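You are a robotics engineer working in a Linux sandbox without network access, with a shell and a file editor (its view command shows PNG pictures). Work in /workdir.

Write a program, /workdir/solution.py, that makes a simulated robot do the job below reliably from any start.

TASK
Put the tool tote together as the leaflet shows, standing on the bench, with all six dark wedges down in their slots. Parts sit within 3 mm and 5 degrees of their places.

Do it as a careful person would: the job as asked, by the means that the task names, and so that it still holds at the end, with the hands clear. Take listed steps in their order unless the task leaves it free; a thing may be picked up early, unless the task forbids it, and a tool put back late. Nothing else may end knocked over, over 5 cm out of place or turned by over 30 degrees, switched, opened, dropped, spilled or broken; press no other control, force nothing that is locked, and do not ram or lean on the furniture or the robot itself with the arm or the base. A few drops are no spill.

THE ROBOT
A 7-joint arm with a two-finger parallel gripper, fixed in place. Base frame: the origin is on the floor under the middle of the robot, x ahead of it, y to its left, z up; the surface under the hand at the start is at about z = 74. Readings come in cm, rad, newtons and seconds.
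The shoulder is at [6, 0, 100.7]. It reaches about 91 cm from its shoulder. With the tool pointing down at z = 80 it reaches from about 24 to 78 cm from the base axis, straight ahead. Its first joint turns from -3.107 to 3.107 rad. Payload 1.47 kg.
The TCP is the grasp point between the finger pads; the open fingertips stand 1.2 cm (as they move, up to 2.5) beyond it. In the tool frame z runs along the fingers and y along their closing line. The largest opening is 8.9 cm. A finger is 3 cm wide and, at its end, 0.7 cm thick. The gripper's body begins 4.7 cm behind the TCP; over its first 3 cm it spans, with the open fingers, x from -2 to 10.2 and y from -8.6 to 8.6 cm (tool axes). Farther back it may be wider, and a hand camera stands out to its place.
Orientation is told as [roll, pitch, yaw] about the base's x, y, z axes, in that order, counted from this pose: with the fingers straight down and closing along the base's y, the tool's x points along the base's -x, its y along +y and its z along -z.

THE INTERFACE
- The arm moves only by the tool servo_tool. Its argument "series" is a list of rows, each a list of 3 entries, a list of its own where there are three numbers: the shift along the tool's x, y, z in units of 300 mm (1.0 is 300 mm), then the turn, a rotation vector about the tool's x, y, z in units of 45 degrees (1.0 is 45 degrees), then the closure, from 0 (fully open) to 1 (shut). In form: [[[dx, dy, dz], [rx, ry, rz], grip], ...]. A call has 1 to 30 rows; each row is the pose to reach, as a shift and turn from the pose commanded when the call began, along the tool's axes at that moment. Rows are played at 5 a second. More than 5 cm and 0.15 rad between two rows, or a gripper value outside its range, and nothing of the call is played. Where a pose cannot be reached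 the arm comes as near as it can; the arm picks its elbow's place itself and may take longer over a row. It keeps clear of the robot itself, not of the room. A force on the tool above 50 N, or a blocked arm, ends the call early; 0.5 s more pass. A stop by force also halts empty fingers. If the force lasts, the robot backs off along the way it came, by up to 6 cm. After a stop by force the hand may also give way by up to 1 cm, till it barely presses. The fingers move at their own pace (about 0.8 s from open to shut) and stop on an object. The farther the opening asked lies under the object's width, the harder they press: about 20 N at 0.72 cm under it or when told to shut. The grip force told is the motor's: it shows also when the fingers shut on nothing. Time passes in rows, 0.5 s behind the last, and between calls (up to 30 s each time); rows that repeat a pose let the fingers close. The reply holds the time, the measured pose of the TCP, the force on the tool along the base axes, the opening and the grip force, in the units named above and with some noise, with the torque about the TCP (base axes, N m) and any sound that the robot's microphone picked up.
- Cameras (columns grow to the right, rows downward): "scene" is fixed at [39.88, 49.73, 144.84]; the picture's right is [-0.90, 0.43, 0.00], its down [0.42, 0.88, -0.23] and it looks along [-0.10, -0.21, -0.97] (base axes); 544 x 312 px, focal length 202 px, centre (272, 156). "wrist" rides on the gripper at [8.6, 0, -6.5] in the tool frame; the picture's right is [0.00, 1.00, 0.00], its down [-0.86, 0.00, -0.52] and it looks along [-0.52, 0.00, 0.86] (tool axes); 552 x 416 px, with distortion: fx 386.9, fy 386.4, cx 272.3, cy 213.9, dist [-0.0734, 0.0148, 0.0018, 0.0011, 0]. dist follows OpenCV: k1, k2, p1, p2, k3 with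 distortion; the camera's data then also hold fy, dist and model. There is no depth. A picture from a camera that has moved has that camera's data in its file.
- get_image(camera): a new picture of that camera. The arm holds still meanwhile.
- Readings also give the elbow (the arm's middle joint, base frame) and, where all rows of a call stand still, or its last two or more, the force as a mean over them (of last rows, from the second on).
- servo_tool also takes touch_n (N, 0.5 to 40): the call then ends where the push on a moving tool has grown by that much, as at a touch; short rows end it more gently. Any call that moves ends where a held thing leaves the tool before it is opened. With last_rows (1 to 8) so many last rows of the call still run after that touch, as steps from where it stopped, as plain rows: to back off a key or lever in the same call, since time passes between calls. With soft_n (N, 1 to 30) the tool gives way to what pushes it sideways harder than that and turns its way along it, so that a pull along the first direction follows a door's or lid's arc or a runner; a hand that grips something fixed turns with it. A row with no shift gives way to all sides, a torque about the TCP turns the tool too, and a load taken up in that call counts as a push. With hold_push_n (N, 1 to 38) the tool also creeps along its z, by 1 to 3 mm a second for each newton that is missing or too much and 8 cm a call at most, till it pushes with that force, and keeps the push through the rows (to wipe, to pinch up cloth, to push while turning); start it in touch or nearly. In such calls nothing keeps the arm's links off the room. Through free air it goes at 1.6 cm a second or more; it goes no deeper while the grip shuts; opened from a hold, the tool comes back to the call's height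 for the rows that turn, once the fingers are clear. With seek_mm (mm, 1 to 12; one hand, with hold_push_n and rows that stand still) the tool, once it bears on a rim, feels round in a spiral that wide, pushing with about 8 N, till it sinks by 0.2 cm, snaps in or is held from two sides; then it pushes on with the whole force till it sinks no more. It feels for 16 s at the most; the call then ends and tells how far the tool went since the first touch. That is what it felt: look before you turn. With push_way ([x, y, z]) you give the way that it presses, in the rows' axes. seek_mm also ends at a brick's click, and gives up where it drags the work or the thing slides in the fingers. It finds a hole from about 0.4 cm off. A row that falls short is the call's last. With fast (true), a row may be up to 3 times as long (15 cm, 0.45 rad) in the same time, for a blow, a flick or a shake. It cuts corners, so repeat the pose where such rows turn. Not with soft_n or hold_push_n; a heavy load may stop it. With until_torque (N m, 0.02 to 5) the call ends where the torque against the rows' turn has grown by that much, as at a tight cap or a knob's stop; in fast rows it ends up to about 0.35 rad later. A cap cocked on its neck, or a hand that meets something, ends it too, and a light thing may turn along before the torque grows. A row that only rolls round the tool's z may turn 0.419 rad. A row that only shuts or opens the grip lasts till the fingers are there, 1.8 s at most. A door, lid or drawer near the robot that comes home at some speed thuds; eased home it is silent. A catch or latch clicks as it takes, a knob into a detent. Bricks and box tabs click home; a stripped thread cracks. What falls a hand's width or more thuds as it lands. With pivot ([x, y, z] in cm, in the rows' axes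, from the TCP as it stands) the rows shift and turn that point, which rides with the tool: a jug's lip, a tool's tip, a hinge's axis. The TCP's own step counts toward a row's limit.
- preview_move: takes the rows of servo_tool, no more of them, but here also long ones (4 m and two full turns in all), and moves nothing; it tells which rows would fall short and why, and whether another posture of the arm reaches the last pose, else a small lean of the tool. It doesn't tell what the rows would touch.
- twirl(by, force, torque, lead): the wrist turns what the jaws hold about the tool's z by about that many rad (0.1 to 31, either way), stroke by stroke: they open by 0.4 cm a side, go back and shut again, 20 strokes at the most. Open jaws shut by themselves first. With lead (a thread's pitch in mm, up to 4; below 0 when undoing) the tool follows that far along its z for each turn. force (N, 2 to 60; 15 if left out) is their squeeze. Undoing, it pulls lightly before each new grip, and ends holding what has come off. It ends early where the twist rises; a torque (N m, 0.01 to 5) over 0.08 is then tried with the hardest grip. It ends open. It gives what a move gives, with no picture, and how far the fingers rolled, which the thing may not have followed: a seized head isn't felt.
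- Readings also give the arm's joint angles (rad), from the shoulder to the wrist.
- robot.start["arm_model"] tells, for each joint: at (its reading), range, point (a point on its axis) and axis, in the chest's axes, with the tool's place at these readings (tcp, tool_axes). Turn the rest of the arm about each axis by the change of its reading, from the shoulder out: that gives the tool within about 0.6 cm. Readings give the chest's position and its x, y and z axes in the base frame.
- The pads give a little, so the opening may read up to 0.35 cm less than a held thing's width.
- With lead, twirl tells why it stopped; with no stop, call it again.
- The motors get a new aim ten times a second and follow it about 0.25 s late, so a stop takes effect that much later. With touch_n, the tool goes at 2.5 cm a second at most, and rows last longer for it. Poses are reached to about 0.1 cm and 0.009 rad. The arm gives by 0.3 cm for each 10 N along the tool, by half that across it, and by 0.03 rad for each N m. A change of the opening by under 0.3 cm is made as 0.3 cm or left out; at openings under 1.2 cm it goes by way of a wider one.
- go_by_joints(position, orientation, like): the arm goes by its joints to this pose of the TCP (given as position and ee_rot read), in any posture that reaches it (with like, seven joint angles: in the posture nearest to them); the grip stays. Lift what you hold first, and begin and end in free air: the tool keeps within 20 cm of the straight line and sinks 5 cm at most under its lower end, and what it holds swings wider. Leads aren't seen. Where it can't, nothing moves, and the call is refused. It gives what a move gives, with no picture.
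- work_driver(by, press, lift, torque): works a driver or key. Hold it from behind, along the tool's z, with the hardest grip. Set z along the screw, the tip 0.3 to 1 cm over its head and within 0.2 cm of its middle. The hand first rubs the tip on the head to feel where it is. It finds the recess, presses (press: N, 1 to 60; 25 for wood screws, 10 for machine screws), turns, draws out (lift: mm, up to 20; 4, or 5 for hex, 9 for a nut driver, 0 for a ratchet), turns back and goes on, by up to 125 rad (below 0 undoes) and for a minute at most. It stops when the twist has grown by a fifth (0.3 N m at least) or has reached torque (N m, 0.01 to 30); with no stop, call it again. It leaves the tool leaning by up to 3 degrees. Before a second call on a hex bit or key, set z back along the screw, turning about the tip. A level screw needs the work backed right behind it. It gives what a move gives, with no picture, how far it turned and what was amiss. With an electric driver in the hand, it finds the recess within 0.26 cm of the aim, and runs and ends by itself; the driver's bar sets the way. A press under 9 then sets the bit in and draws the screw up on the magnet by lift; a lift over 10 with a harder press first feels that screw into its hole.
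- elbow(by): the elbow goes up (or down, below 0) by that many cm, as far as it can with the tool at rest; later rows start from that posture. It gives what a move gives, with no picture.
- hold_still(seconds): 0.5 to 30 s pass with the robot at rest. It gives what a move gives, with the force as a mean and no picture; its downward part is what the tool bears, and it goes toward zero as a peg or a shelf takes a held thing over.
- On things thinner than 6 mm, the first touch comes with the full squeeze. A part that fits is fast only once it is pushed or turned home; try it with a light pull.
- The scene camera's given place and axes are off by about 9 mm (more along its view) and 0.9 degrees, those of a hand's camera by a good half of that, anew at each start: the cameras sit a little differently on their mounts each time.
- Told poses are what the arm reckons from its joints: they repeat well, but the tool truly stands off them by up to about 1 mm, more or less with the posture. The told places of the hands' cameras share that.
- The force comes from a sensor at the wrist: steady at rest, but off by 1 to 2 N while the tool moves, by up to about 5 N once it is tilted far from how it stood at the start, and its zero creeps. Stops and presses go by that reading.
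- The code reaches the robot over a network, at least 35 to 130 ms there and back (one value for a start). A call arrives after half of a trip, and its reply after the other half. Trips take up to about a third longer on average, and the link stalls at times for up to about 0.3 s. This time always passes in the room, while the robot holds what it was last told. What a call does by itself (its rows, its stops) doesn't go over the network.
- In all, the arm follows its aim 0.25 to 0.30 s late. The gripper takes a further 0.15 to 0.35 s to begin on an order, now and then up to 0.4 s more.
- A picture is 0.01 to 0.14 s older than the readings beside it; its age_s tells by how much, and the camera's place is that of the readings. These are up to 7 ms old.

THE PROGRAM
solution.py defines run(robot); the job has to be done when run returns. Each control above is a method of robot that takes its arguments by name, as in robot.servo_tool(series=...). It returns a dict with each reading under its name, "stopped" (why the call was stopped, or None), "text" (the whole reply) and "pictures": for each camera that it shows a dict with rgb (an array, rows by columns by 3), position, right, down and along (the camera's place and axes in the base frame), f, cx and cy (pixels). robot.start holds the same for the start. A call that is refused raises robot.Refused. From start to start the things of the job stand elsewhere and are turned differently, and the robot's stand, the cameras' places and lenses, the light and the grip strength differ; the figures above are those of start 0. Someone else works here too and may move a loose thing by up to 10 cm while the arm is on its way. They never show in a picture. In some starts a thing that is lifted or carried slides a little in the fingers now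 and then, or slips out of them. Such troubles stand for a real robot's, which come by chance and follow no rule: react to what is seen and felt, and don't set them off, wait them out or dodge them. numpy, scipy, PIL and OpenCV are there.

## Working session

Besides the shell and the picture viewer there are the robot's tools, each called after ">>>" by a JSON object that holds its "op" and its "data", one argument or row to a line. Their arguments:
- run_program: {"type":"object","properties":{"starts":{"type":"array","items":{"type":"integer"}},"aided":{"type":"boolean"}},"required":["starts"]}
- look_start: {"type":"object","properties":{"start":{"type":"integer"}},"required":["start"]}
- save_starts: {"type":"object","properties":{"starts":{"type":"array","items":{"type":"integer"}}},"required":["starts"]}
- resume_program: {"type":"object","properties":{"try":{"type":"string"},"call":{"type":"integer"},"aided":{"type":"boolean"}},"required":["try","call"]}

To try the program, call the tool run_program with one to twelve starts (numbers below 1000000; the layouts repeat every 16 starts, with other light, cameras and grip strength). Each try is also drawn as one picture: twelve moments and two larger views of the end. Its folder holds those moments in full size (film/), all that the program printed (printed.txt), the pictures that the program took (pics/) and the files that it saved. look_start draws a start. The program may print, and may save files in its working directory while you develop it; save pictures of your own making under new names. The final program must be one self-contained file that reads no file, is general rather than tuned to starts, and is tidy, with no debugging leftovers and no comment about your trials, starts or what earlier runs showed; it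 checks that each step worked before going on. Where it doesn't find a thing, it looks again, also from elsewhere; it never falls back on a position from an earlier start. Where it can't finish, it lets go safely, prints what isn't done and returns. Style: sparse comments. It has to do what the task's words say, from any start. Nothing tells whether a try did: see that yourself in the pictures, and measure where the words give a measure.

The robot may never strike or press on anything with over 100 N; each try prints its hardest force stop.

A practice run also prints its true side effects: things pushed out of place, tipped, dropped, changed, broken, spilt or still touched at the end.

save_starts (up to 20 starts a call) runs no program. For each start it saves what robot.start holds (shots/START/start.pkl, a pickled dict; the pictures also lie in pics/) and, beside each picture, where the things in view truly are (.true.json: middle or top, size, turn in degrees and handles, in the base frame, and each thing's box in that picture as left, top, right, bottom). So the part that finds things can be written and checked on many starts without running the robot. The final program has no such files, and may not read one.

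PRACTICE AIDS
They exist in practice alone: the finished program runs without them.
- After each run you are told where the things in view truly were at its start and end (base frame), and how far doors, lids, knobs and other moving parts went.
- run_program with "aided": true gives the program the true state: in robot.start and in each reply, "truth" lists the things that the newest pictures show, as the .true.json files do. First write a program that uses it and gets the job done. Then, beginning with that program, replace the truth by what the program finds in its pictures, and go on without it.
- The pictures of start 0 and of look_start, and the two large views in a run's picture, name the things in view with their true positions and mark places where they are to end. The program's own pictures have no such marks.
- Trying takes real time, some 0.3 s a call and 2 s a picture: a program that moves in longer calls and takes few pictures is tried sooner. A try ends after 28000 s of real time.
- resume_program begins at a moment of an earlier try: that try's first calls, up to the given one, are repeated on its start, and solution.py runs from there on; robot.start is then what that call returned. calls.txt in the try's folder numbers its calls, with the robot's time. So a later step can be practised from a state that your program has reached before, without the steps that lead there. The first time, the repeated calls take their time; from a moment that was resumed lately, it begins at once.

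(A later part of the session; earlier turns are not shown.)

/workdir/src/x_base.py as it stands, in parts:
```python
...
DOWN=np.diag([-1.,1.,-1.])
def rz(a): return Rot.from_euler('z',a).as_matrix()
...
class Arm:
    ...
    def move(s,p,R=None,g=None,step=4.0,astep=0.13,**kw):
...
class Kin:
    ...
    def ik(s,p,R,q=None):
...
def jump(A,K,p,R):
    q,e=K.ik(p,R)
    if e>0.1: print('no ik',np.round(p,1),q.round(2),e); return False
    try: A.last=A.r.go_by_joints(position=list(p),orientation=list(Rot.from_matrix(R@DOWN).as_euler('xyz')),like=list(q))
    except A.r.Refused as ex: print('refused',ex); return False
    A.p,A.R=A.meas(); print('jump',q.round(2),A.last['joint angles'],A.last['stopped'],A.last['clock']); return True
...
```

>>> {"op": "run_program", "data": {
  "starts": [14]
}}

```text
start 14: the program ran to its end; ended at 71 s after 110 calls; force stops 0; side effects: none; picture: runs/011_start14/film.png
truly, at the start (base frame, cm): tote bottom middle [46.8, 26.7, 76.0], turned 136.0 degrees; tote end middle [38.6, 53.4, 82.2], turned -39.0 degrees; tote end middle [61.6, 11.8, 82.2], turned 126.0 degrees; grooved side middle [30.0, 54.0, 76.7], turned 51.0 degrees; grooved side middle [68.1, 7.3, 76.7], turned 30.0 degrees; tote divider middle [14.8, 42.5, 76.0], turned 100.0 degrees; tote divider middle [51.7, 6.8, 76.0], turned 137.0 degrees; handle bar middle [56.3, 34.6, 74.8], turned 133.0 degrees; tusk wedge middle [44.1, 9.3, 76.1], turned 178.0 degrees; tusk wedge middle [29.3, 39.6, 76.1], turned -73.0 degrees; tusk wedge middle [33.6, 25.7, 76.1], turned -41.0 degrees; tusk wedge middle [17.8, 27.2, 76.1], turned -49.0 degrees; tusk wedge middle [36.3, 19.3, 76.1], turned 169.0 degrees; tusk wedge middle [43.8,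 16.8, 76.1], turned 41.0 degrees; key stand middle [32.7, 15.7, 75.4], turned -45.0 degrees; leaflet middle [69.9, 41.1, 87.3], turned -46.0 degrees
truly, at the end (base frame, cm): tote bottom middle [46.8, 26.7, 76.0], turned 136.0 degrees; tote end middle [38.6, 53.4, 82.2], turned -39.0 degrees; tote end middle [61.6, 11.8, 82.2], turned 126.0 degrees; grooved side middle [30.0, 54.0, 76.7], turned 51.0 degrees; grooved side middle [68.1, 7.3, 76.7], turned 30.0 degrees; tote divider middle [14.8, 42.5, 76.0], turned 100.0 degrees; tote divider middle [51.7, 6.8, 76.0], turned 137.0 degrees; handle bar middle [56.3, 34.6, 74.8], turned 133.0 degrees; tusk wedge middle [44.1, 9.3, 76.1], turned 178.0 degrees; tusk wedge middle [29.3, 39.6, 76.1], turned -73.0 degrees; tusk wedge middle [33.6, 25.7, 76.1], turned -41.0 degrees; tusk wedge middle [17.8, 27.2, 76.1], turned -49.0 degrees; tusk wedge middle [36.3, 19.3, 76.1], turned 169.0 degrees; tusk wedge middle [43.8, 16.8, 76.1], turned 41.0 degrees; key stand middle [32.7, 15.7, 75.4], turned -45.0 degrees
 lat [ 0.24 -0.14] [ 0.26 -0.22] 48.6 read [-0.06  0.19 -0.19]
hold   [6.4 0.  0.  0. ] tot 1.20 z 1.64 rz 1.09  err z 0.44 rz -0.11 lat [0.19 0.14] [ 0.1  -0.21] 50.1 read [ 0.03  0.04 -0.  ]
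fast   [6.4 0.2] tot 1.40 z 1.34 rz 1.24  err z -0.06 rz -0.16 lat [0.19 0.  ] [ 0.14 -0.21] 51.3 read [ 0.07  0.09 -0.1 ]
fast   [6.4 0.2] tot 1.60 z 2.07 rz 1.64  err z 0.47 rz 0.04 lat [0.22 0.03] [-0.05 -0.18] 52.4 read [-0.   -0.07  0.18]
fast   [6.4 0.2] tot 1.80 z 1.87 rz 1.42  err z 0.07 rz -0.38 lat [ 0.25 -0.06] [-0.15 -0.18] 53.6 read [0.06 0.06 0.38]
fast   [6.4 0.2] tot 2.00 z 1.98 rz 1.90  err z -0.02 rz -0.10 lat [ 0.36 -0.1 ] [-0.25 -0.17] 54.8 read [ 0.03 -0.08  0.16]
ramp   [9.  6.  3.  0.2] tot 2.20 z 2.50 rz 1.86  err z 0.30 rz -0.34 lat [ 0.78 -0.16] [ 0.34 -0.4 ] 56.3 read [-0.12  0.1  -0.16]
ramp   [9.  6.  3.  0.2] tot 2.40 z 2.91 rz 1.80  err z 0.51 rz -0.60 lat [ 1.01 -0.01] [ 0.15 -0.38] 57.8 read [ 0.06  0.03 -0.17]
ramp   [9.  6.  3.  0.2] tot 2.60 z 3.23 rz 2.26  err z 0.63 rz -0.34 lat [ 0.68 -1.01] [ 0.05 -0.37] 59.4 read [-0.23  0.2  -0.48]
ramp   [9.  6.  3.  0.2] tot 2.80 z 3.53 rz 2.36  err z 0.73 rz -0.44 lat [ 0.97 -0.48] [-0.01 -0.37] 60.9 read [-0.24  0.02 -0.69]
jump [ 0.49 -0.09 -0.    1.85 -0.    1.39  1.63] [0.435, -0.093, 0.045, 1.848, 0.005, 1.388, 1.623] None 62.0
jump [ 0.48 -0.14 -0.    1.95 -0.    1.33  1.62] [0.429, -0.14, 0.042, 1.953, 0.007, 1.328, 1.613] None 63.0
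joints [ 0.06  0.25 -0.07] [ 0.03 -0.43  0.06]
jump [ 0.48 -0.09 -0.    1.85 -0.    1.39  1.63] [0.431, -0.091, 0.049, 1.845, 0.005, 1.389, 1.621] None 64.0
jump [ 0.48 -0.14 -0.    1.95 -0.    1.33  1.62] [0.426, -0.14, 0.045, 1.951, 0.009, 1.33, 1.613] None 65.0
joints [ 0.26 -0.06  0.32] [ 0.03 -0.42  0.07]
jump [ 0.48 -0.09 -0.    1.85 -0.    1.39  1.63] [0.428, -0.093, 0.052, 1.847, 0.005, 1.389, 1.621] None 66.1
jump [ 0.47 -0.14 -0.    1.95 -0.    1.33  1.62] [0.422, -0.14, 0.049, 1.951, 0.009, 1.328, 1.611] None 67.0
joints [-0.03 -0.05 -0.07] [ 0.05 -0.44  0.07]
[0.168, -0.127, -0.264, 1.936, -0.033, 1.332, 1.058] [7.5, -1.1, 130.39]
clock: 70.5
position: [49.99, -5.05, 105.05]
ee_rot: [0.002, -0.002, 1.998]
ft_force: [0.1, 0.1, 0.4]
wrist_torque: [-0.01, 0.03, -0.01]
opening: 8.89
gripper_force: 0.1
joint angles: [0.168, -0.127, -0.264, 1.936, -0.033, 1.332, 1.058]
elbow: [7.5, -1.1, 130.39]
out of reach, approached as far as the arm can: row 1
chest position: [0.01, -0.0, 100.69]
chest axes: [[1.0, 0.0, 0.0], [0.0, 1.0, 0.0], [0.0, 0.0, 1.0]]
```

```bash
cd /workdir && cat runs/011_start14/printed.txt | head -45
```

```text
jump [ 0.47 -0.14 -0.    1.95 -0.    1.33  1.62] [0.48, -0.14, -0.003, 1.953, -0.003, 1.328, 1.62] None 7.3
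one    [0.6] tot 0.60 z 1.21 rz -0.09  err z 0.61 rz -0.69 lat [ 0.13 -0.22] [0.03 0.01] 8.3 read [0.13 0.09 0.13]
one    [-0.6] tot 0.00 z 0.00 rz -0.11  err z 0.00 rz -0.11 lat [ 0.04 -0.05] [0.07 0.01] 9.2 read [-0.1  -0.11  0.04]
one    [0.8] tot 0.80 z 1.40 rz 0.95  err z 0.60 rz 0.15 lat [ 0.15 -0.39] [ 0.13 -0.  ] 10.2 read [ 0.01 -0.   -0.16]
one    [-0.8] tot 0.00 z 0.40 rz -0.08  err z 0.40 rz -0.08 lat [-0.01 -0.24] [ 0.13 -0.01] 11.1 read [-0.   -0.01 -0.15]
one    [1.2] tot 1.20 z 1.47 rz 0.92  err z 0.27 rz -0.28 lat [ 0.05 -0.17] [ 0.11 -0.03] 12.1 read [ 0.11 -0.22 -0.23]
one    [-1.2] tot 0.00 z 0.40 rz -0.09  err z 0.40 rz -0.09 lat [ 0.13 -0.29] [0.15 0.  ] 13.0 read [ 0.08  0.03 -0.26]
one    [1.4] tot 1.40 z 1.50 rz 0.89  err z 0.10 rz -0.51 lat [ 0.02 -0.06] [ 0.11 -0.01] 14.0 read [ 0.37 -0.12 -0.15]
one    [-1.4] tot 0.00 z 0.41 rz -0.11  err z 0.41 rz -0.11 lat [ 0.09 -0.17] [0.12 0.01] 14.9 read [-0.23 -0.04 -0.16]
one    [1.7] tot 1.70 z 2.71 rz 1.45  err z 1.01 rz -0.25 lat [-0.   -0.19] [0.14 0.01] 15.9 read [ 0.16 -0.21 -0.17]
one    [-1.7] tot 0.00 z 0.22 rz -0.21  err z 0.22 rz -0.21 lat [-0.04 -0.06] [0.16 0.02] 16.8 read [ 0.07 -0.28  0.03]
one    [2.3] tot 2.30 z 2.61 rz 1.87  err z 0.31 rz -0.43 lat [ 0.01 -0.52] [0.16 0.02] 17.7 read [ 0.06  0.08 -0.37]
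one    [-2.3] tot 0.00 z 0.59 rz -0.20  err z 0.59 rz -0.20 lat [-0.06 -0.05] [ 0.13 -0.01] 18.7 read [ 0.13 -0.38 -0.15]
one    [2.6] tot 2.60 z 2.81 rz 1.86  err z 0.21 rz -0.74 lat [ 0.05 -0.37] [0.15 0.01] 19.6 read [0.06 0.07 0.03]
one    [-2.6] tot 0.00 z 0.53 rz -0.20  err z 0.53 rz -0.20 lat [ 0.05 -0.28] [0.2  0.04] 20.6 read [0.07 0.2  0.11]
one    [3.3] tot 3.30 z 3.92 rz 3.42  err z 0.62 rz 0.12 lat [-0.   -0.44] [0.26 0.03] 21.5 read [ 0.07 -0.    0.02]
one    [-3.3] tot 0.00 z -0.19 rz -0.31  err z -0.19 rz -0.31 lat [ 0.08 -0.38] [0.37 0.01] 22.5 read [0.04 0.08 0.13]
one    [4.5] tot 4.50 z 5.03 rz 4.31  err z 0.53 rz -0.19 lat [ 0.05 -0.49] [0.35 0.04] 23.4 read [ 0.01  0.05 -0.09]
one    [-4.5] tot 0.00 z 0.23 rz 0.22  err z 0.23 rz 0.22 lat [ 0.08 -0.03] [0.39 0.04] 24.4 read [0.19 0.12 0.02]
one    [6.4] tot 6.40 z 6.70 rz 5.96  err z 0.30 rz -0.44 lat [-0.08 -0.22] [0.45 0.01] 25.3 read [ 0.38  0.22 -0.06]
one    [-6.4] tot 0.00 z 0.23 rz -0.02  err z 0.23 rz -0.02 lat [ 0.02 -0.2 ] [0.38 0.04] 26.3 read [0.37 0.02 0.21]
one    [9.3] tot 9.30 z 9.56 rz 9.51  err z 0.26 rz 0.21 lat [ 0.55 -0.13] [0.37 0.08] 27.2 read [-0.22 -0.2   0.09]
one    [-9.3] tot 0.00 z 0.36 rz -0.39  err z 0.36 rz -0.39 lat [0.44 0.02] [0.22 0.09] 28.2 read [ 0.05  0.07 -0.22]
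one    [14.5] tot 14.50 z 14.48 rz 14.74  err z -0.02 rz 0.24 lat [ 0.6  -0.54] [0.27 0.1 ] 29.1 read [ 0.2  -0.13  0.27]
one    [-14.5] tot 0.00 z 0.59 rz -0.12  err z 0.59 rz -0.12 lat [ 0.69 -0.18] [0.21 0.12] 30.1 read [ 0.06 -0.06 -0.25]
rep    [6.4 0. ] tot 0.00 z 0.81 rz 0.13  err z 0.81 rz 0.13 lat [ 0.83 -0.34] [0.07 0.14] 31.3 read [ 0.05  0.06 -0.07]
rep    [6.4 0. ] tot 0.00 z 0.42 rz 0.17  err z 0.42 rz 0.17 lat [ 0.88 -0.38] [-0.08  0.16] 32.4 read [ 0.13  0.05 -0.38]
rep    [6.4 0. ] tot 0.00 z 0.74 rz 0.17  err z 0.74 rz 0.17 lat [ 0.73 -0.05] [ 0.68 -0.07] 33.6 read [ 0.19 -0.33 -0.2 ]
rep    [6.4 0. ] tot 0.00 z 0.86 rz 0.19  err z 0.86 rz 0.19 lat [ 0.64 -0.43] [ 0.47 -0.05] 34.7 read [0.01 0.15 0.08]
rep    [6.4 0. ] tot 0.00 z 0.98 rz 0.21  err z 0.98 rz 0.21 lat [ 0.66 -0.08] [ 0.22 -0.03] 35.9 read [ 0.    0.03 -0.24]
rep    [6.4 0. ] tot 0.00 z 0.80 rz 0.22  err z 0.80 rz 0.22 lat [0.63 0.12] [ 0.01 -0.  ] 37.0 read [ 0.08 -0.04 -0.26]
rep+   [6.4 0.2] tot 0.20 z 0.28 rz 0.15  err z 0.08 rz -0.05 lat [0.48 0.14] [-0.25 -0.03] 38.2 read [ 0.23 -0.06  0.26]
rep+   [6.4 0.2] tot 0.40 z 0.71 rz 0.29  err z 0.31 rz -0.11 lat [ 0.69 -0.47] [ 0.48 -0.12] 39.3 read [-0.07  0.51  0.73]
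rep+   [6.4 0.2] tot 0.60 z 0.84 rz 0.57  err z 0.24 rz -0.03 lat [ 0.55 -0.42] [ 0.26 -0.07] 40.5 read [ 0.16  0.27 -0.  ]
rep+   [6.4 0.2] tot 0.80 z 1.06 rz 0.53  err z 0.26 rz -0.27 lat [ 0.16 -0.09] [ 0.   -0.06] 41.6 read [0.33 0.18 0.08]
rep+   [6.4 0.2] tot 1.00 z 1.38 rz 0.83  err z 0.38 rz -0.17 lat [ 0.09 -0.05] [-0.16 -0.03] 42.8 read [ 0.09  0.11 -0.04]
rep+   [6.4 0.2] tot 1.20 z 1.60 rz 1.19  err z 0.40 rz -0.01 lat [-0.07 -0.09] [-0.32 -0.01] 43.9 read [ 0.24  0.14 -0.15]
hold   [6.4 0.  0.  0. ] tot 1.20 z 2.30 rz 1.42  err z 1.10 rz 0.22 lat [ 0.21 -0.24] [ 0.57 -0.27] 45.5 read [ 0.05  0.11 -0.15]
hold   [6.4 0.  0.  0. ] tot 1.20 z 1.52 rz 1.45  err z 0.32 rz 0.25 lat [ 0.05 -0.04] [ 0.41 -0.24] 47.0 read [-0.01  0.14 -0.27]
hold   [6.4 0.  0.  0. ] tot 1.20 z 1.94 rz 1.52  err z 0.74 rz 0.32 lat [ 0.24 -0.14] [ 0.26 -0.22] 48.6 read [-0.06  0.19 -0.19]
hold   [6.4 0.  0.  0. ] tot 1.20 z 1.64 rz 1.09  err z 0.44 rz -0.11 lat [0.19 0.14] [ 0.1  -0.21] 50.1 read [ 0.03  0.04 -0.  ]
fast   [6.4 0.2] tot 1.40 z 1.34 rz 1.24  err z -0.06 rz -0.16 lat [0.19 0.  ] [ 0.14 -0.21] 51.3 read [ 0.07  0.09 -0.1 ]
fast   [6.4 0.2] tot 1.60 z 2.07 rz 1.64  err z 0.47 rz 0.04 lat [0.22 0.03] [-0.05 -0.18] 52.4 read [-0.   -0.07  0.18]
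fast   [6.4 0.2] tot 1.80 z 1.87 rz 1.42  err z 0.07 rz -0.38 lat [ 0.25 -0.06] [-0.15 -0.18] 53.6 read [0.06 0.06 0.38]
fast   [6.4 0.2] tot 2.00 z 1.98 rz 1.90  err z -0.02 rz -0.10 lat [ 0.36 -0.1 ] [-0.25 -0.17] 54.8 read [ 0.03 -0.08  0.16]
```

```bash
cd /workdir && cat > tmp/e8.py <<'E'
def run(robot):
    A=Arm(robot); K=Kin(robot.start); rng=np.random.default_rng(1)
    A.move([42,5,112]); jump(A,K,np.array([45,20,105.]),rz(2.0)@DOWN)
    MR=Rot.from_matrix(np.array([[0,1,0],[-0.8558,0,-0.5172],[-0.5172,0,0.8558]]).T).as_matrix()
    def meas():
        c=robot.get_image(camera='wrist')['pictures']['wrist']; R=Rot.from_matrix(np.c_[c['right'],c['down'],c['along']]).as_matrix()@MR.T; return c['position']-R@[8.63,0,-6.41],R
    def J(tag,p,R,like=True,show=True):
        kw=dict(like=A.last['joint angles']) if like is True else {} if like is None else dict(like=list(like))
        A.last=robot.go_by_joints(position=[float(v) for v in p],orientation=[float(v) for v in Rot.from_matrix(R@DOWN).as_euler('xyz')],**kw)
        if show: rep(tag,p,R)
    def rep(tag,p,R):
        q,Q=meas(); print('%-7s'%tag,np.round((q-p)*100).astype(int),np.round(Rot.from_matrix(Q@R.T).as_rotvec()*1e4).astype(int),A.last['clock'],np.round((np.array(A.last['position'])-q)*100).astype(int),A.last['joint angles'][2])
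    for p0,R0 in ((np.array([50,30,100.]),rz(2.0)@DOWN),(np.array([62,10,98.]),rz(-1.0)@Rot.from_euler('y',.4).as_matrix()@DOWN)):
        J('big',p0,R0,K.ik(p0,R0)[0])
        for k in range(4): J('tiny',p0+rng.normal(0,.04,3),Rot.from_rotvec(rng.normal(0,.003,3)).as_matrix()@R0)
        for k in range(4): J('mid',p0+rng.normal(0,.5,3),Rot.from_rotvec(rng.normal(0,.02,3)).as_matrix()@R0)
        for k in range(4): J('',p0+[0,0,1],R0,show=False); J('down',p0,R0)
        for k in range(2): J('',p0+[0,0,1],R0,None,show=False); J('nolike',p0,R0,None)
        for k in range(3):
            J('',p0+[0,0,1],R0,show=False); J('down',p0,R0)
            d=R0.T@[0,0,-1.]
            A.last=robot.servo_tool(series=[[list(d*i/10/30),[0,0,0],0] for i in range(1,11)]); rep('servo',p0-[0,0,1],R0)
    print(A.last['text'])
E
cat src/x_base.py tmp/e8.py > solution.py
```

```text
(no output)
```

>>> {"op": "run_program", "data": {
  "starts": [14]
}}

```text
start 14: the program ran to its end; ended at 81 s after 104 calls; force stops 0; side effects: none; picture: runs/012_start14/film.png
truly, at the start (base frame, cm): tote bottom middle [46.8, 26.7, 76.0], turned 136.0 degrees; tote end middle [38.6, 53.4, 82.2], turned -39.0 degrees; tote end middle [61.6, 11.8, 82.2], turned 126.0 degrees; grooved side middle [30.0, 54.0, 76.7], turned 51.0 degrees; grooved side middle [68.1, 7.3, 76.7], turned 30.0 degrees; tote divider middle [14.8, 42.5, 76.0], turned 100.0 degrees; tote divider middle [51.7, 6.8, 76.0], turned 137.0 degrees; handle bar middle [56.3, 34.6, 74.8], turned 133.0 degrees; tusk wedge middle [44.1, 9.3, 76.1], turned 178.0 degrees; tusk wedge middle [29.3, 39.6, 76.1], turned -73.0 degrees; tusk wedge middle [33.6, 25.7, 76.1], turned -41.0 degrees; tusk wedge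 middle [17.8, 27.2, 76.1], turned -49.0 degrees; tusk wedge middle [36.3, 19.3, 76.1], turned 169.0 degrees; tusk wedge middle [43.8, 16.8, 76.1], turned 41.0 degrees; key stand middle [32.7, 15.7, 75.4], turned -45.0 degrees; leaflet middle [69.9, 41.1, 87.3], turned -46.0 degrees
truly, at the end (base frame, cm): tote bottom middle [46.8, 26.7, 76.0], turned 136.0 degrees; tote end middle [38.6, 53.4, 82.2], turned -39.0 degrees; tote end middle [61.6, 11.8, 82.2], turned 126.0 degrees; grooved side middle [30.0, 54.0, 76.7], turned 51.0 degrees; grooved side middle [68.1, 7.3, 76.7], turned 30.0 degrees; tote divider middle [14.8, 42.5, 76.0], turned 100.0 degrees; tote divider middle [51.7, 6.8, 76.0], turned 137.0 degrees; handle bar middle [56.3, 34.6, 74.8], turned 133.0 degrees; tusk wedge middle [44.1, 9.3, 76.1], turned 178.0 degrees; tusk wedge middle [29.3, 39.6, 76.1], turned -73.0 degrees; tusk wedge middle [33.6, 25.7, 76.1], turned -41.0 degrees; tusk wedge middle [17.8, 27.2, 76.1], turned -49.0 degrees; tusk wedge middle [36.3, 19.3, 76.1], turned 169.0 degrees; tusk wedge middle [43.8, 16.8, 76.1], turned 41.0 degrees; leaflet middle [69.9, 41.1, 87.3], turned -46.0 degrees; key stand middle [32.7, 15.7, 75.4], turned -45.0 degrees
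 [ 0  9 -5] [-25  11  16] 12.9 [ 0 -3  2] 0.028
tiny    [ 0  9 -5] [  4 -29 -23] 13.9 [ 0 -3  2] 0.028
mid     [-2 -5  1] [ 21  45 -38] 14.9 [ 1 -2  6] 0.028
mid     [-1  3 -2] [-24  22  20] 16.1 [4 0 4] 0.021
mid     [ 4 -3  1] [ 2 -5 19] 17.1 [-4 -3  2] 0.023
mid     [ 2  2 -4] [-34   2 -13] 18.1 [ 1  1 -2] 0.026
down    [4 5 1] [-11   5 -28] 20.0 [ 0 -3  3] 0.03
down    [ 4  6 -3] [-11   5 -27] 21.8 [ 0 -4  1] 0.03
down    [5 7 2] [-10   4 -28] 23.7 [-2 -4  2] 0.031
down    [-4 -2 -5] [-13   9 -27] 25.5 [1 1 4] 0.031
nolike  [-1  1 -1] [-12   7 -27] 27.3 [3 1 5] 0.033
nolike  [ 1  2 -3] [-10   6 -27] 29.1 [ 0  0 -1] 0.033
down    [0 2 0] [-10   5 -27] 31.1 [ 0  0 -1] 0.033
servo   [3 5 1] [ -8   4 -31] 33.8 [ 2 -1 -1] 0.035
down    [ 1  3 -1] [ -8   5 -30] 35.7 [-1 -3  2] 0.035
servo   [ 2  6 -1] [ -6   4 -30] 38.4 [ 2 -3  1] 0.035
down    [ 3  5 -1] [-12   8 -30] 40.3 [-1 -3  1] 0.037
servo   [2 4 0] [ -8   6 -28] 43.0 [ 2  0 -2] 0.037
big     [ 3  3 -2] [ 21  -4 -40] 48.3 [-1  1  0] 0.063
tiny    [ 0 -1 -3] [ 42 -25 -32] 49.3 [-1  0 -1] 0.063
tiny    [ 6 -3  3] [ 19  35 -37] 50.3 [-2  2  2] 0.063
tiny    [ 2  3 -1] [ 52  -4 -30] 51.2 [ 0 -1  1] 0.063
tiny    [1 0 1] [ 11 -36 -37] 52.2 [ 0 -1  2] 0.063
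mid     [ 1 -5 -1] [ 15  -8 -19] 53.2 [-3 -1  1] 0.065
mid     [2 4 3] [ -3 -16  29] 54.1 [ 1 -4  0] 0.061
mid     [6 3 1] [-24  -5  -7] 55.3 [-1 -1 -1] 0.068
mid     [-2 -4  2] [-23   9   2] 56.3 [2 2 4] 0.061
down    [ 1  0 -6] [  1  12 -45] 58.1 [ 1 -1  4] 0.068
down    [-1 -1 -8] [  0  12 -45] 60.0 [1 2 7] 0.072
down    [ 3 -1 -2] [  1  11 -45] 61.8 [-1  0  1] 0.073
down    [ 2  0 -2] [  0   7 -47] 63.7 [-2  0  3] 0.075
nolike  [ 2  1 -3] [ -2   6 -45] 65.5 [-1  4  7] 0.133
nolike  [ 3 -1 -3] [ -1   9 -49] 67.4 [0 1 3] 0.133
down    [ 4 -1  0] [ -2   8 -47] 69.2 [0 0 4] 0.134
servo   [ 6 -3 -6] [ -4   8 -45] 72.0 [-2  1  2] 0.136
down    [-1  9 -4] [  0   7 -45] 73.9 [-1 -2  2] 0.14
servo   [ 0 -1 -1] [  2   6 -45] 76.6 [1 3 5] 0.14
down    [ 5  1 -5] [  0   4 -42] 78.5 [-2 -1  2] 0.143
servo   [ 2  0 -2] [  0   5 -45] 81.2 [-1  1  5] 0.143
clock: 81.2
position: [62.01, 10.01, 97.03]
ee_rot: [0.0, 0.4, -1.005]
ft_force: [0.1, 0.4, 0.2]
wrist_torque: [-0.08, 0.01, 0.03]
opening: 8.89
gripper_force: 0.1
joint angles: [-0.07, 0.508, 0.143, 1.361, 0.279, 1.48, -2.128]
elbow: [24.8, -0.61, 123.78]
joints allow a turn about the tool's z of: [5.411, -1.047]
chest position: [0.01, -0.0, 100.69]
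chest axes: [[1.0, 0.0, 0.0], [0.0, 1.0, 0.0], [0.0, 0.0, 1.0]]
```

```bash
cd /workdir && cat runs/012_start14/printed.txt
```

```text
jump [ 0.47 -0.14 -0.    1.95 -0.    1.33  1.62] [0.518, -0.138, -0.04, 1.955, -0.007, 1.326, 1.621] None 7.3
big     [-5 -9  5] [-2 12  3] 9.3 [0 0 3] 0.028
tiny    [-5  5  6] [ 36 -19  -3] 11.0 [ 2 -3  1] 0.028
tiny    [-1  5  6] [-12   9  -9] 12.0 [ 1 -3  0] 0.028
tiny    [ 0  9 -5] [-25  11  16] 12.9 [ 0 -3  2] 0.028
tiny    [ 0  9 -5] [  4 -29 -23] 13.9 [ 0 -3  2] 0.028
mid     [-2 -5  1] [ 21  45 -38] 14.9 [ 1 -2  6] 0.028
mid     [-1  3 -2] [-24  22  20] 16.1 [4 0 4] 0.021
mid     [ 4 -3  1] [ 2 -5 19] 17.1 [-4 -3  2] 0.023
mid     [ 2  2 -4] [-34   2 -13] 18.1 [ 1  1 -2] 0.026
down    [4 5 1] [-11   5 -28] 20.0 [ 0 -3  3] 0.03
down    [ 4  6 -3] [-11   5 -27] 21.8 [ 0 -4  1] 0.03
down    [5 7 2] [-10   4 -28] 23.7 [-2 -4  2] 0.031
down    [-4 -2 -5] [-13   9 -27] 25.5 [1 1 4] 0.031
nolike  [-1  1 -1] [-12   7 -27] 27.3 [3 1 5] 0.033
nolike  [ 1  2 -3] [-10   6 -27] 29.1 [ 0  0 -1] 0.033
down    [0 2 0] [-10   5 -27] 31.1 [ 0  0 -1] 0.033
servo   [3 5 1] [ -8   4 -31] 33.8 [ 2 -1 -1] 0.035
down    [ 1  3 -1] [ -8   5 -30] 35.7 [-1 -3  2] 0.035
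servo   [ 2  6 -1] [ -6   4 -30] 38.4 [ 2 -3  1] 0.035
down    [ 3  5 -1] [-12   8 -30] 40.3 [-1 -3  1] 0.037
servo   [2 4 0] [ -8   6 -28] 43.0 [ 2  0 -2] 0.037
big     [ 3  3 -2] [ 21  -4 -40] 48.3 [-1  1  0] 0.063
tiny    [ 0 -1 -3] [ 42 -25 -32] 49.3 [-1  0 -1] 0.063
tiny    [ 6 -3  3] [ 19  35 -37] 50.3 [-2  2  2] 0.063
tiny    [ 2  3 -1] [ 52  -4 -30] 51.2 [ 0 -1  1] 0.063
tiny    [1 0 1] [ 11 -36 -37] 52.2 [ 0 -1  2] 0.063
mid     [ 1 -5 -1] [ 15  -8 -19] 53.2 [-3 -1  1] 0.065
mid     [2 4 3] [ -3 -16  29] 54.1 [ 1 -4  0] 0.061
mid     [6 3 1] [-24  -5  -7] 55.3 [-1 -1 -1] 0.068
mid     [-2 -4  2] [-23   9   2] 56.3 [2 2 4] 0.061
down    [ 1  0 -6] [  1  12 -45] 58.1 [ 1 -1  4] 0.068
down    [-1 -1 -8] [  0  12 -45] 60.0 [1 2 7] 0.072
down    [ 3 -1 -2] [  1  11 -45] 61.8 [-1  0  1] 0.073
down    [ 2  0 -2] [  0   7 -47] 63.7 [-2  0  3] 0.075
nolike  [ 2  1 -3] [ -2   6 -45] 65.5 [-1  4  7] 0.133
nolike  [ 3 -1 -3] [ -1   9 -49] 67.4 [0 1 3] 0.133
down    [ 4 -1  0] [ -2   8 -47] 69.2 [0 0 4] 0.134
servo   [ 6 -3 -6] [ -4   8 -45] 72.0 [-2  1  2] 0.136
down    [-1  9 -4] [  0   7 -45] 73.9 [-1 -2  2] 0.14
servo   [ 0 -1 -1] [  2   6 -45] 76.6 [1 3 5] 0.14
down    [ 5  1 -5] [  0   4 -42] 78.5 [-2 -1  2] 0.143
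servo   [ 2  0 -2] [  0   5 -45] 81.2 [-1  1  5] 0.143
clock: 81.2
position: [62.01, 10.01, 97.03]
ee_rot: [0.0, 0.4, -1.005]
ft_force: [0.1, 0.4, 0.2]
wrist_torque: [-0.08, 0.01, 0.03]
opening: 8.89
gripper_force: 0.1
joint angles: [-0.07, 0.508, 0.143, 1.361, 0.279, 1.48, -2.128]
elbow: [24.8, -0.61, 123.78]
joints allow a turn about the tool's z of: [5.411, -1.047]
chest position: [0.01, -0.0, 100.69]
chest axes: [[1.0, 0.0, 0.0], [0.0, 1.0, 0.0], [0.0, 0.0, 1.0]]
```

```bash
cd /workdir && cat > tmp/e9.py <<'E'
def run(robot):
    A=Arm(robot); K=Kin(robot.start); rng=np.random.default_rng(1)
    A.move([42,5,112]); jump(A,K,np.array([50,25,100.]),rz(2.0)@DOWN)
    MR=Rot.from_matrix(np.array([[0,1,0],[-0.8558,0,-0.5172],[-0.5172,0,0.8558]]).T).as_matrix()
    def meas():
        c=robot.get_image(camera='wrist')['pictures']['wrist']; R=Rot.from_matrix(np.c_[c['right'],c['down'],c['along']]).as_matrix()@MR.T; return c['position']-R@[8.63,0,-6.41],R
    U=np.radians(.5); S=np.r_[[.1]*3,[U]*3]; p,R=meas()
    for pat in ([2.5,0],[3.5,0],[5,0],[6.4,0],[9,0],[5,5,0],[8,4,0],[-5,5,0]):
        E=[];F=[]
        for k in range(8):
            t=rng.uniform(-.7,.7,6)
            rows=[(t+a)*S for a in pat]
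            o=robot.servo_tool(series=[[list(r[:3]/30),list(r[3:]/(np.pi/4)),0] for r in rows])
            p=p+R@rows[-1][:3]; R=R@Rot.from_rotvec(rows[-1][3:]).as_matrix()
            q,Q=meas(); E.append(np.r_[R.T@(q-p),Rot.from_matrix(R.T@Q).as_rotvec()]/S); F.append(R.T@(np.array(o['position'])-p)*10)
        E=np.array(E); print(pat,'mean',E.mean(0).round(2),'sd',E.std(0).round(2),'read sd',np.std(F,0).round(2)); print(E.round(2).T)
E
cat src/x_base.py tmp/e9.py > solution.py
```

```text
(no output)
```

>>> {"op": "run_program", "data": {
  "starts": [14]
}}

```text
start 14: the program crashed; ended at 76 s after 116 calls; force stops 0; side effects: none; picture: runs/013_start14/film.png
truly, at the start (base frame, cm): tote bottom middle [46.8, 26.7, 76.0], turned 136.0 degrees; tote end middle [38.6, 53.4, 82.2], turned -39.0 degrees; tote end middle [61.6, 11.8, 82.2], turned 126.0 degrees; grooved side middle [30.0, 54.0, 76.7], turned 51.0 degrees; grooved side middle [68.1, 7.3, 76.7], turned 30.0 degrees; tote divider middle [14.8, 42.5, 76.0], turned 100.0 degrees; tote divider middle [51.7, 6.8, 76.0], turned 137.0 degrees; handle bar middle [56.3, 34.6, 74.8], turned 133.0 degrees; tusk wedge middle [44.1, 9.3, 76.1], turned 178.0 degrees; tusk wedge middle [29.3, 39.6, 76.1], turned -73.0 degrees; tusk wedge middle [33.6, 25.7, 76.1], turned -41.0 degrees; tusk wedge middle [17.8, 27.2, 76.1], turned -49.0 degrees; tusk wedge middle [36.3, 19.3, 76.1], turned 169.0 degrees; tusk wedge middle [43.8, 16.8, 76.1], turned 41.0 degrees; key stand middle [32.7, 15.7, 75.4], turned -45.0 degrees; leaflet middle [69.9, 41.1, 87.3], turned -46.0 degrees
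truly, at the end (base frame, cm): tote bottom middle [46.8, 26.7, 76.0], turned 136.0 degrees; tote end middle [38.6, 53.4, 82.2], turned -39.0 degrees; tote end middle [61.6, 11.8, 82.2], turned 126.0 degrees; grooved side middle [30.0, 54.0, 76.7], turned 51.0 degrees; grooved side middle [68.1, 7.3, 76.7], turned 30.0 degrees; tote divider middle [14.8, 42.5, 76.0], turned 100.0 degrees; tote divider middle [51.7, 6.8, 76.0], turned 137.0 degrees; handle bar middle [56.3, 34.6, 74.8], turned 133.0 degrees; tusk wedge middle [44.1, 9.3, 76.1], turned 178.0 degrees; tusk wedge middle [29.3, 39.6, 76.1], turned -73.0 degrees; tusk wedge middle [33.6, 25.7, 76.1], turned -41.0 degrees; tusk wedge middle [17.8, 27.2, 76.1], turned -49.0 degrees; tusk wedge middle [36.3, 19.3, 76.1], turned 169.0 degrees; tusk wedge middle [43.8, 16.8, 76.1], turned 41.0 degrees; leaflet middle [69.9, 41.1, 87.3], turned -46.0 degrees; key stand middle [32.7, 15.7, 75.4], turned -45.0 degrees
17 -0.2   0.22 -0.41  0.15  0.34 -0.5 ]
 [ 0.87  0.48  0.99  0.63  0.75  0.99  0.3   0.71]
 [ 0.48  0.56  0.36  0.36  0.55  0.48  0.05  0.56]
 [ 0.16  0.32  0.39  0.16 -0.07  0.56  0.54  0.7 ]]
[6.4, 0] mean [ 0.13  0.08 -0.18  0.62  0.29  0.17] sd [0.23 0.29 0.23 0.13 0.2  0.32] read sd [0.17 0.26 0.29]
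[[ 0.29  0.02  0.26  0.42  0.19 -0.03  0.24 -0.38]
 [-0.13  0.03 -0.07  0.08  0.3   0.55  0.34 -0.46]
 [-0.01 -0.02 -0.49  0.11  0.01 -0.1  -0.46 -0.43]
 [ 0.73  0.5   0.57  0.61  0.41  0.69  0.58  0.86]
 [ 0.38  0.4  -0.04  0.    0.39  0.53  0.47  0.22]
 [ 0.7  -0.19  0.31 -0.2   0.4   0.01  0.48 -0.12]]
[9, 0] mean [ 0.43 -0.03 -0.21  0.68  0.5   0.35] sd [0.27 0.28 0.33 0.29 0.23 0.17] read sd [0.33 0.25 0.28]
[[ 0.05  0.76  0.35  0.84  0.58  0.15  0.51  0.19]
 [ 0.2  -0.17 -0.23  0.   -0.56  0.31 -0.12  0.31]
 [-0.46 -0.13  0.07 -0.64 -0.54  0.4  -0.01 -0.38]
 [ 0.95  0.07  0.96  0.68  0.84  0.55  0.44  0.94]
 [ 0.26  0.02  0.61  0.48  0.62  0.7   0.72  0.6 ]
 [ 0.61  0.26  0.57  0.31  0.38  0.12  0.43  0.13]]
[5, 5, 0] mean [ 0.21  0.15 -0.29  0.6   0.18  0.32] sd [0.15 0.22 0.17 0.16 0.1  0.31] read sd [0.3  0.26 0.24]
[[ 0.3   0.31  0.44  0.03 -0.04  0.1   0.28  0.28]
 [ 0.42 -0.07  0.01  0.12  0.34 -0.18  0.09  0.45]
 [-0.42 -0.28 -0.16 -0.29 -0.38 -0.6  -0.08 -0.06]
 [ 0.8   0.71  0.6   0.33  0.83  0.63  0.44  0.51]
 [ 0.26  0.08  0.28  0.02  0.13  0.17  0.32  0.17]
 [ 0.7   0.48  0.26 -0.    0.11  0.72 -0.21  0.5 ]]
[8, 4, 0] mean [ 0.63  0.11 -0.22  0.51  0.33  0.4 ] sd [0.3  0.2  0.2  0.2  0.23 0.17] read sd [0.24 0.37 0.37]
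[[ 0.07  0.72  0.51  0.73  0.82  0.8   1.1   0.34]
 [ 0.07  0.09  0.27  0.07  0.39  0.2  -0.34  0.15]
 [-0.49 -0.13 -0.32 -0.5  -0.23  0.15 -0.19 -0.06]
 [ 0.48  0.5   0.3   0.48  0.65  0.97  0.38  0.33]
 [ 0.12  0.03  0.25  0.55  0.27  0.7   0.57  0.13]
 [ 0.32  0.55  0.34  0.54  0.64  0.34  0.04  0.41]]
Traceback (most recent call last):
  File "solution.py", line 87, in run
    o=robot.servo_tool(series=[[list(r[:3]/30),list(r[3:]/(np.pi/4)),0] for r in rows])
Refused: row 2 steps farther than a row can; nothing moved
```

```bash
cd /workdir && cat runs/013_start14/printed.txt
```

```text
jump [ 0.52  0.1  -0.    1.82 -0.    1.22  1.66] [0.553, 0.106, -0.04, 1.819, 0.007, 1.222, 1.649] None 7.4
[2.5, 0] mean [ 0.07 -0.11 -0.02  0.74  0.22  0.16] sd [0.29 0.17 0.33 0.14 0.2  0.27] read sd [0.38 0.27 0.36]
[[-0.06  0.48  0.2  -0.1   0.12 -0.12  0.49 -0.42]
 [ 0.2   0.03 -0.06 -0.05 -0.38 -0.23 -0.22 -0.2 ]
 [-0.16 -0.12  0.13 -0.16 -0.54  0.54 -0.23  0.36]
 [ 0.84  0.59  0.7   0.76  1.06  0.64  0.69  0.61]
 [ 0.58 -0.02  0.32  0.02  0.2   0.37 -0.    0.33]
 [-0.18  0.09  0.38  0.28 -0.15  0.71  0.03  0.14]]
[3.5, 0] mean [ 0.12  0.05 -0.02  0.66  0.13  0.26] sd [0.19 0.26 0.26 0.18 0.27 0.17] read sd [0.15 0.25 0.28]
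[[ 0.29  0.47  0.03  0.25  0.13 -0.06 -0.08 -0.08]
 [-0.16  0.08 -0.17  0.2   0.01 -0.04 -0.19  0.65]
 [-0.06  0.13 -0.03 -0.08 -0.04 -0.16 -0.48  0.53]
 [ 1.    0.65  0.41  0.6   0.74  0.69  0.76  0.42]
 [-0.26 -0.28  0.11  0.17  0.41  0.44  0.02  0.42]
 [ 0.08  0.43  0.37  0.51  0.22  0.15 -0.    0.33]]
[5, 0] mean [0.26 0.04 0.03 0.71 0.42 0.35] sd [0.28 0.25 0.34 0.23 0.16 0.24] read sd [0.24 0.25 0.27]
[[ 0.54  0.08 -0.26  0.12  0.15  0.3   0.66  0.47]
 [-0.34  0.33  0.16 -0.03 -0.11 -0.24  0.4   0.17]
 [ 0.49  0.17 -0.2   0.22 -0.41  0.15  0.34 -0.5 ]
 [ 0.87  0.48  0.99  0.63  0.75  0.99  0.3   0.71]
 [ 0.48  0.56  0.36  0.36  0.55  0.48  0.05  0.56]
 [ 0.16  0.32  0.39  0.16 -0.07  0.56  0.54  0.7 ]]
[6.4, 0] mean [ 0.13  0.08 -0.18  0.62  0.29  0.17] sd [0.23 0.29 0.23 0.13 0.2  0.32] read sd [0.17 0.26 0.29]
[[ 0.29  0.02  0.26  0.42  0.19 -0.03  0.24 -0.38]
 [-0.13  0.03 -0.07  0.08  0.3   0.55  0.34 -0.46]
 [-0.01 -0.02 -0.49  0.11  0.01 -0.1  -0.46 -0.43]
 [ 0.73  0.5   0.57  0.61  0.41  0.69  0.58  0.86]
 [ 0.38  0.4  -0.04  0.    0.39  0.53  0.47  0.22]
 [ 0.7  -0.19  0.31 -0.2   0.4   0.01  0.48 -0.12]]
[9, 0] mean [ 0.43 -0.03 -0.21  0.68  0.5   0.35] sd [0.27 0.28 0.33 0.29 0.23 0.17] read sd [0.33 0.25 0.28]
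[[ 0.05  0.76  0.35  0.84  0.58  0.15  0.51  0.19]
 [ 0.2  -0.17 -0.23  0.   -0.56  0.31 -0.12  0.31]
 [-0.46 -0.13  0.07 -0.64 -0.54  0.4  -0.01 -0.38]
 [ 0.95  0.07  0.96  0.68  0.84  0.55  0.44  0.94]
 [ 0.26  0.02  0.61  0.48  0.62  0.7   0.72  0.6 ]
 [ 0.61  0.26  0.57  0.31  0.38  0.12  0.43  0.13]]
[5, 5, 0] mean [ 0.21  0.15 -0.29  0.6   0.18  0.32] sd [0.15 0.22 0.17 0.16 0.1  0.31] read sd [0.3  0.26 0.24]
[[ 0.3   0.31  0.44  0.03 -0.04  0.1   0.28  0.28]
 [ 0.42 -0.07  0.01  0.12  0.34 -0.18  0.09  0.45]
 [-0.42 -0.28 -0.16 -0.29 -0.38 -0.6  -0.08 -0.06]
 [ 0.8   0.71  0.6   0.33  0.83  0.63  0.44  0.51]
 [ 0.26  0.08  0.28  0.02  0.13  0.17  0.32  0.17]
 [ 0.7   0.48  0.26 -0.    0.11  0.72 -0.21  0.5 ]]
[8, 4, 0] mean [ 0.63  0.11 -0.22  0.51  0.33  0.4 ] sd [0.3  0.2  0.2  0.2  0.23 0.17] read sd [0.24 0.37 0.37]
[[ 0.07  0.72  0.51  0.73  0.82  0.8   1.1   0.34]
 [ 0.07  0.09  0.27  0.07  0.39  0.2  -0.34  0.15]
 [-0.49 -0.13 -0.32 -0.5  -0.23  0.15 -0.19 -0.06]
 [ 0.48  0.5   0.3   0.48  0.65  0.97  0.38  0.33]
 [ 0.12  0.03  0.25  0.55  0.27  0.7   0.57  0.13]
 [ 0.32  0.55  0.34  0.54  0.64  0.34  0.04  0.41]]
Traceback (most recent call last):
  File "solution.py", line 87, in run
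    o=robot.servo_tool(series=[[list(r[:3]/30),list(r[3:]/(np.pi/4)),0] for r in rows])
Refused: row 2 steps farther than a row can; nothing moved
```

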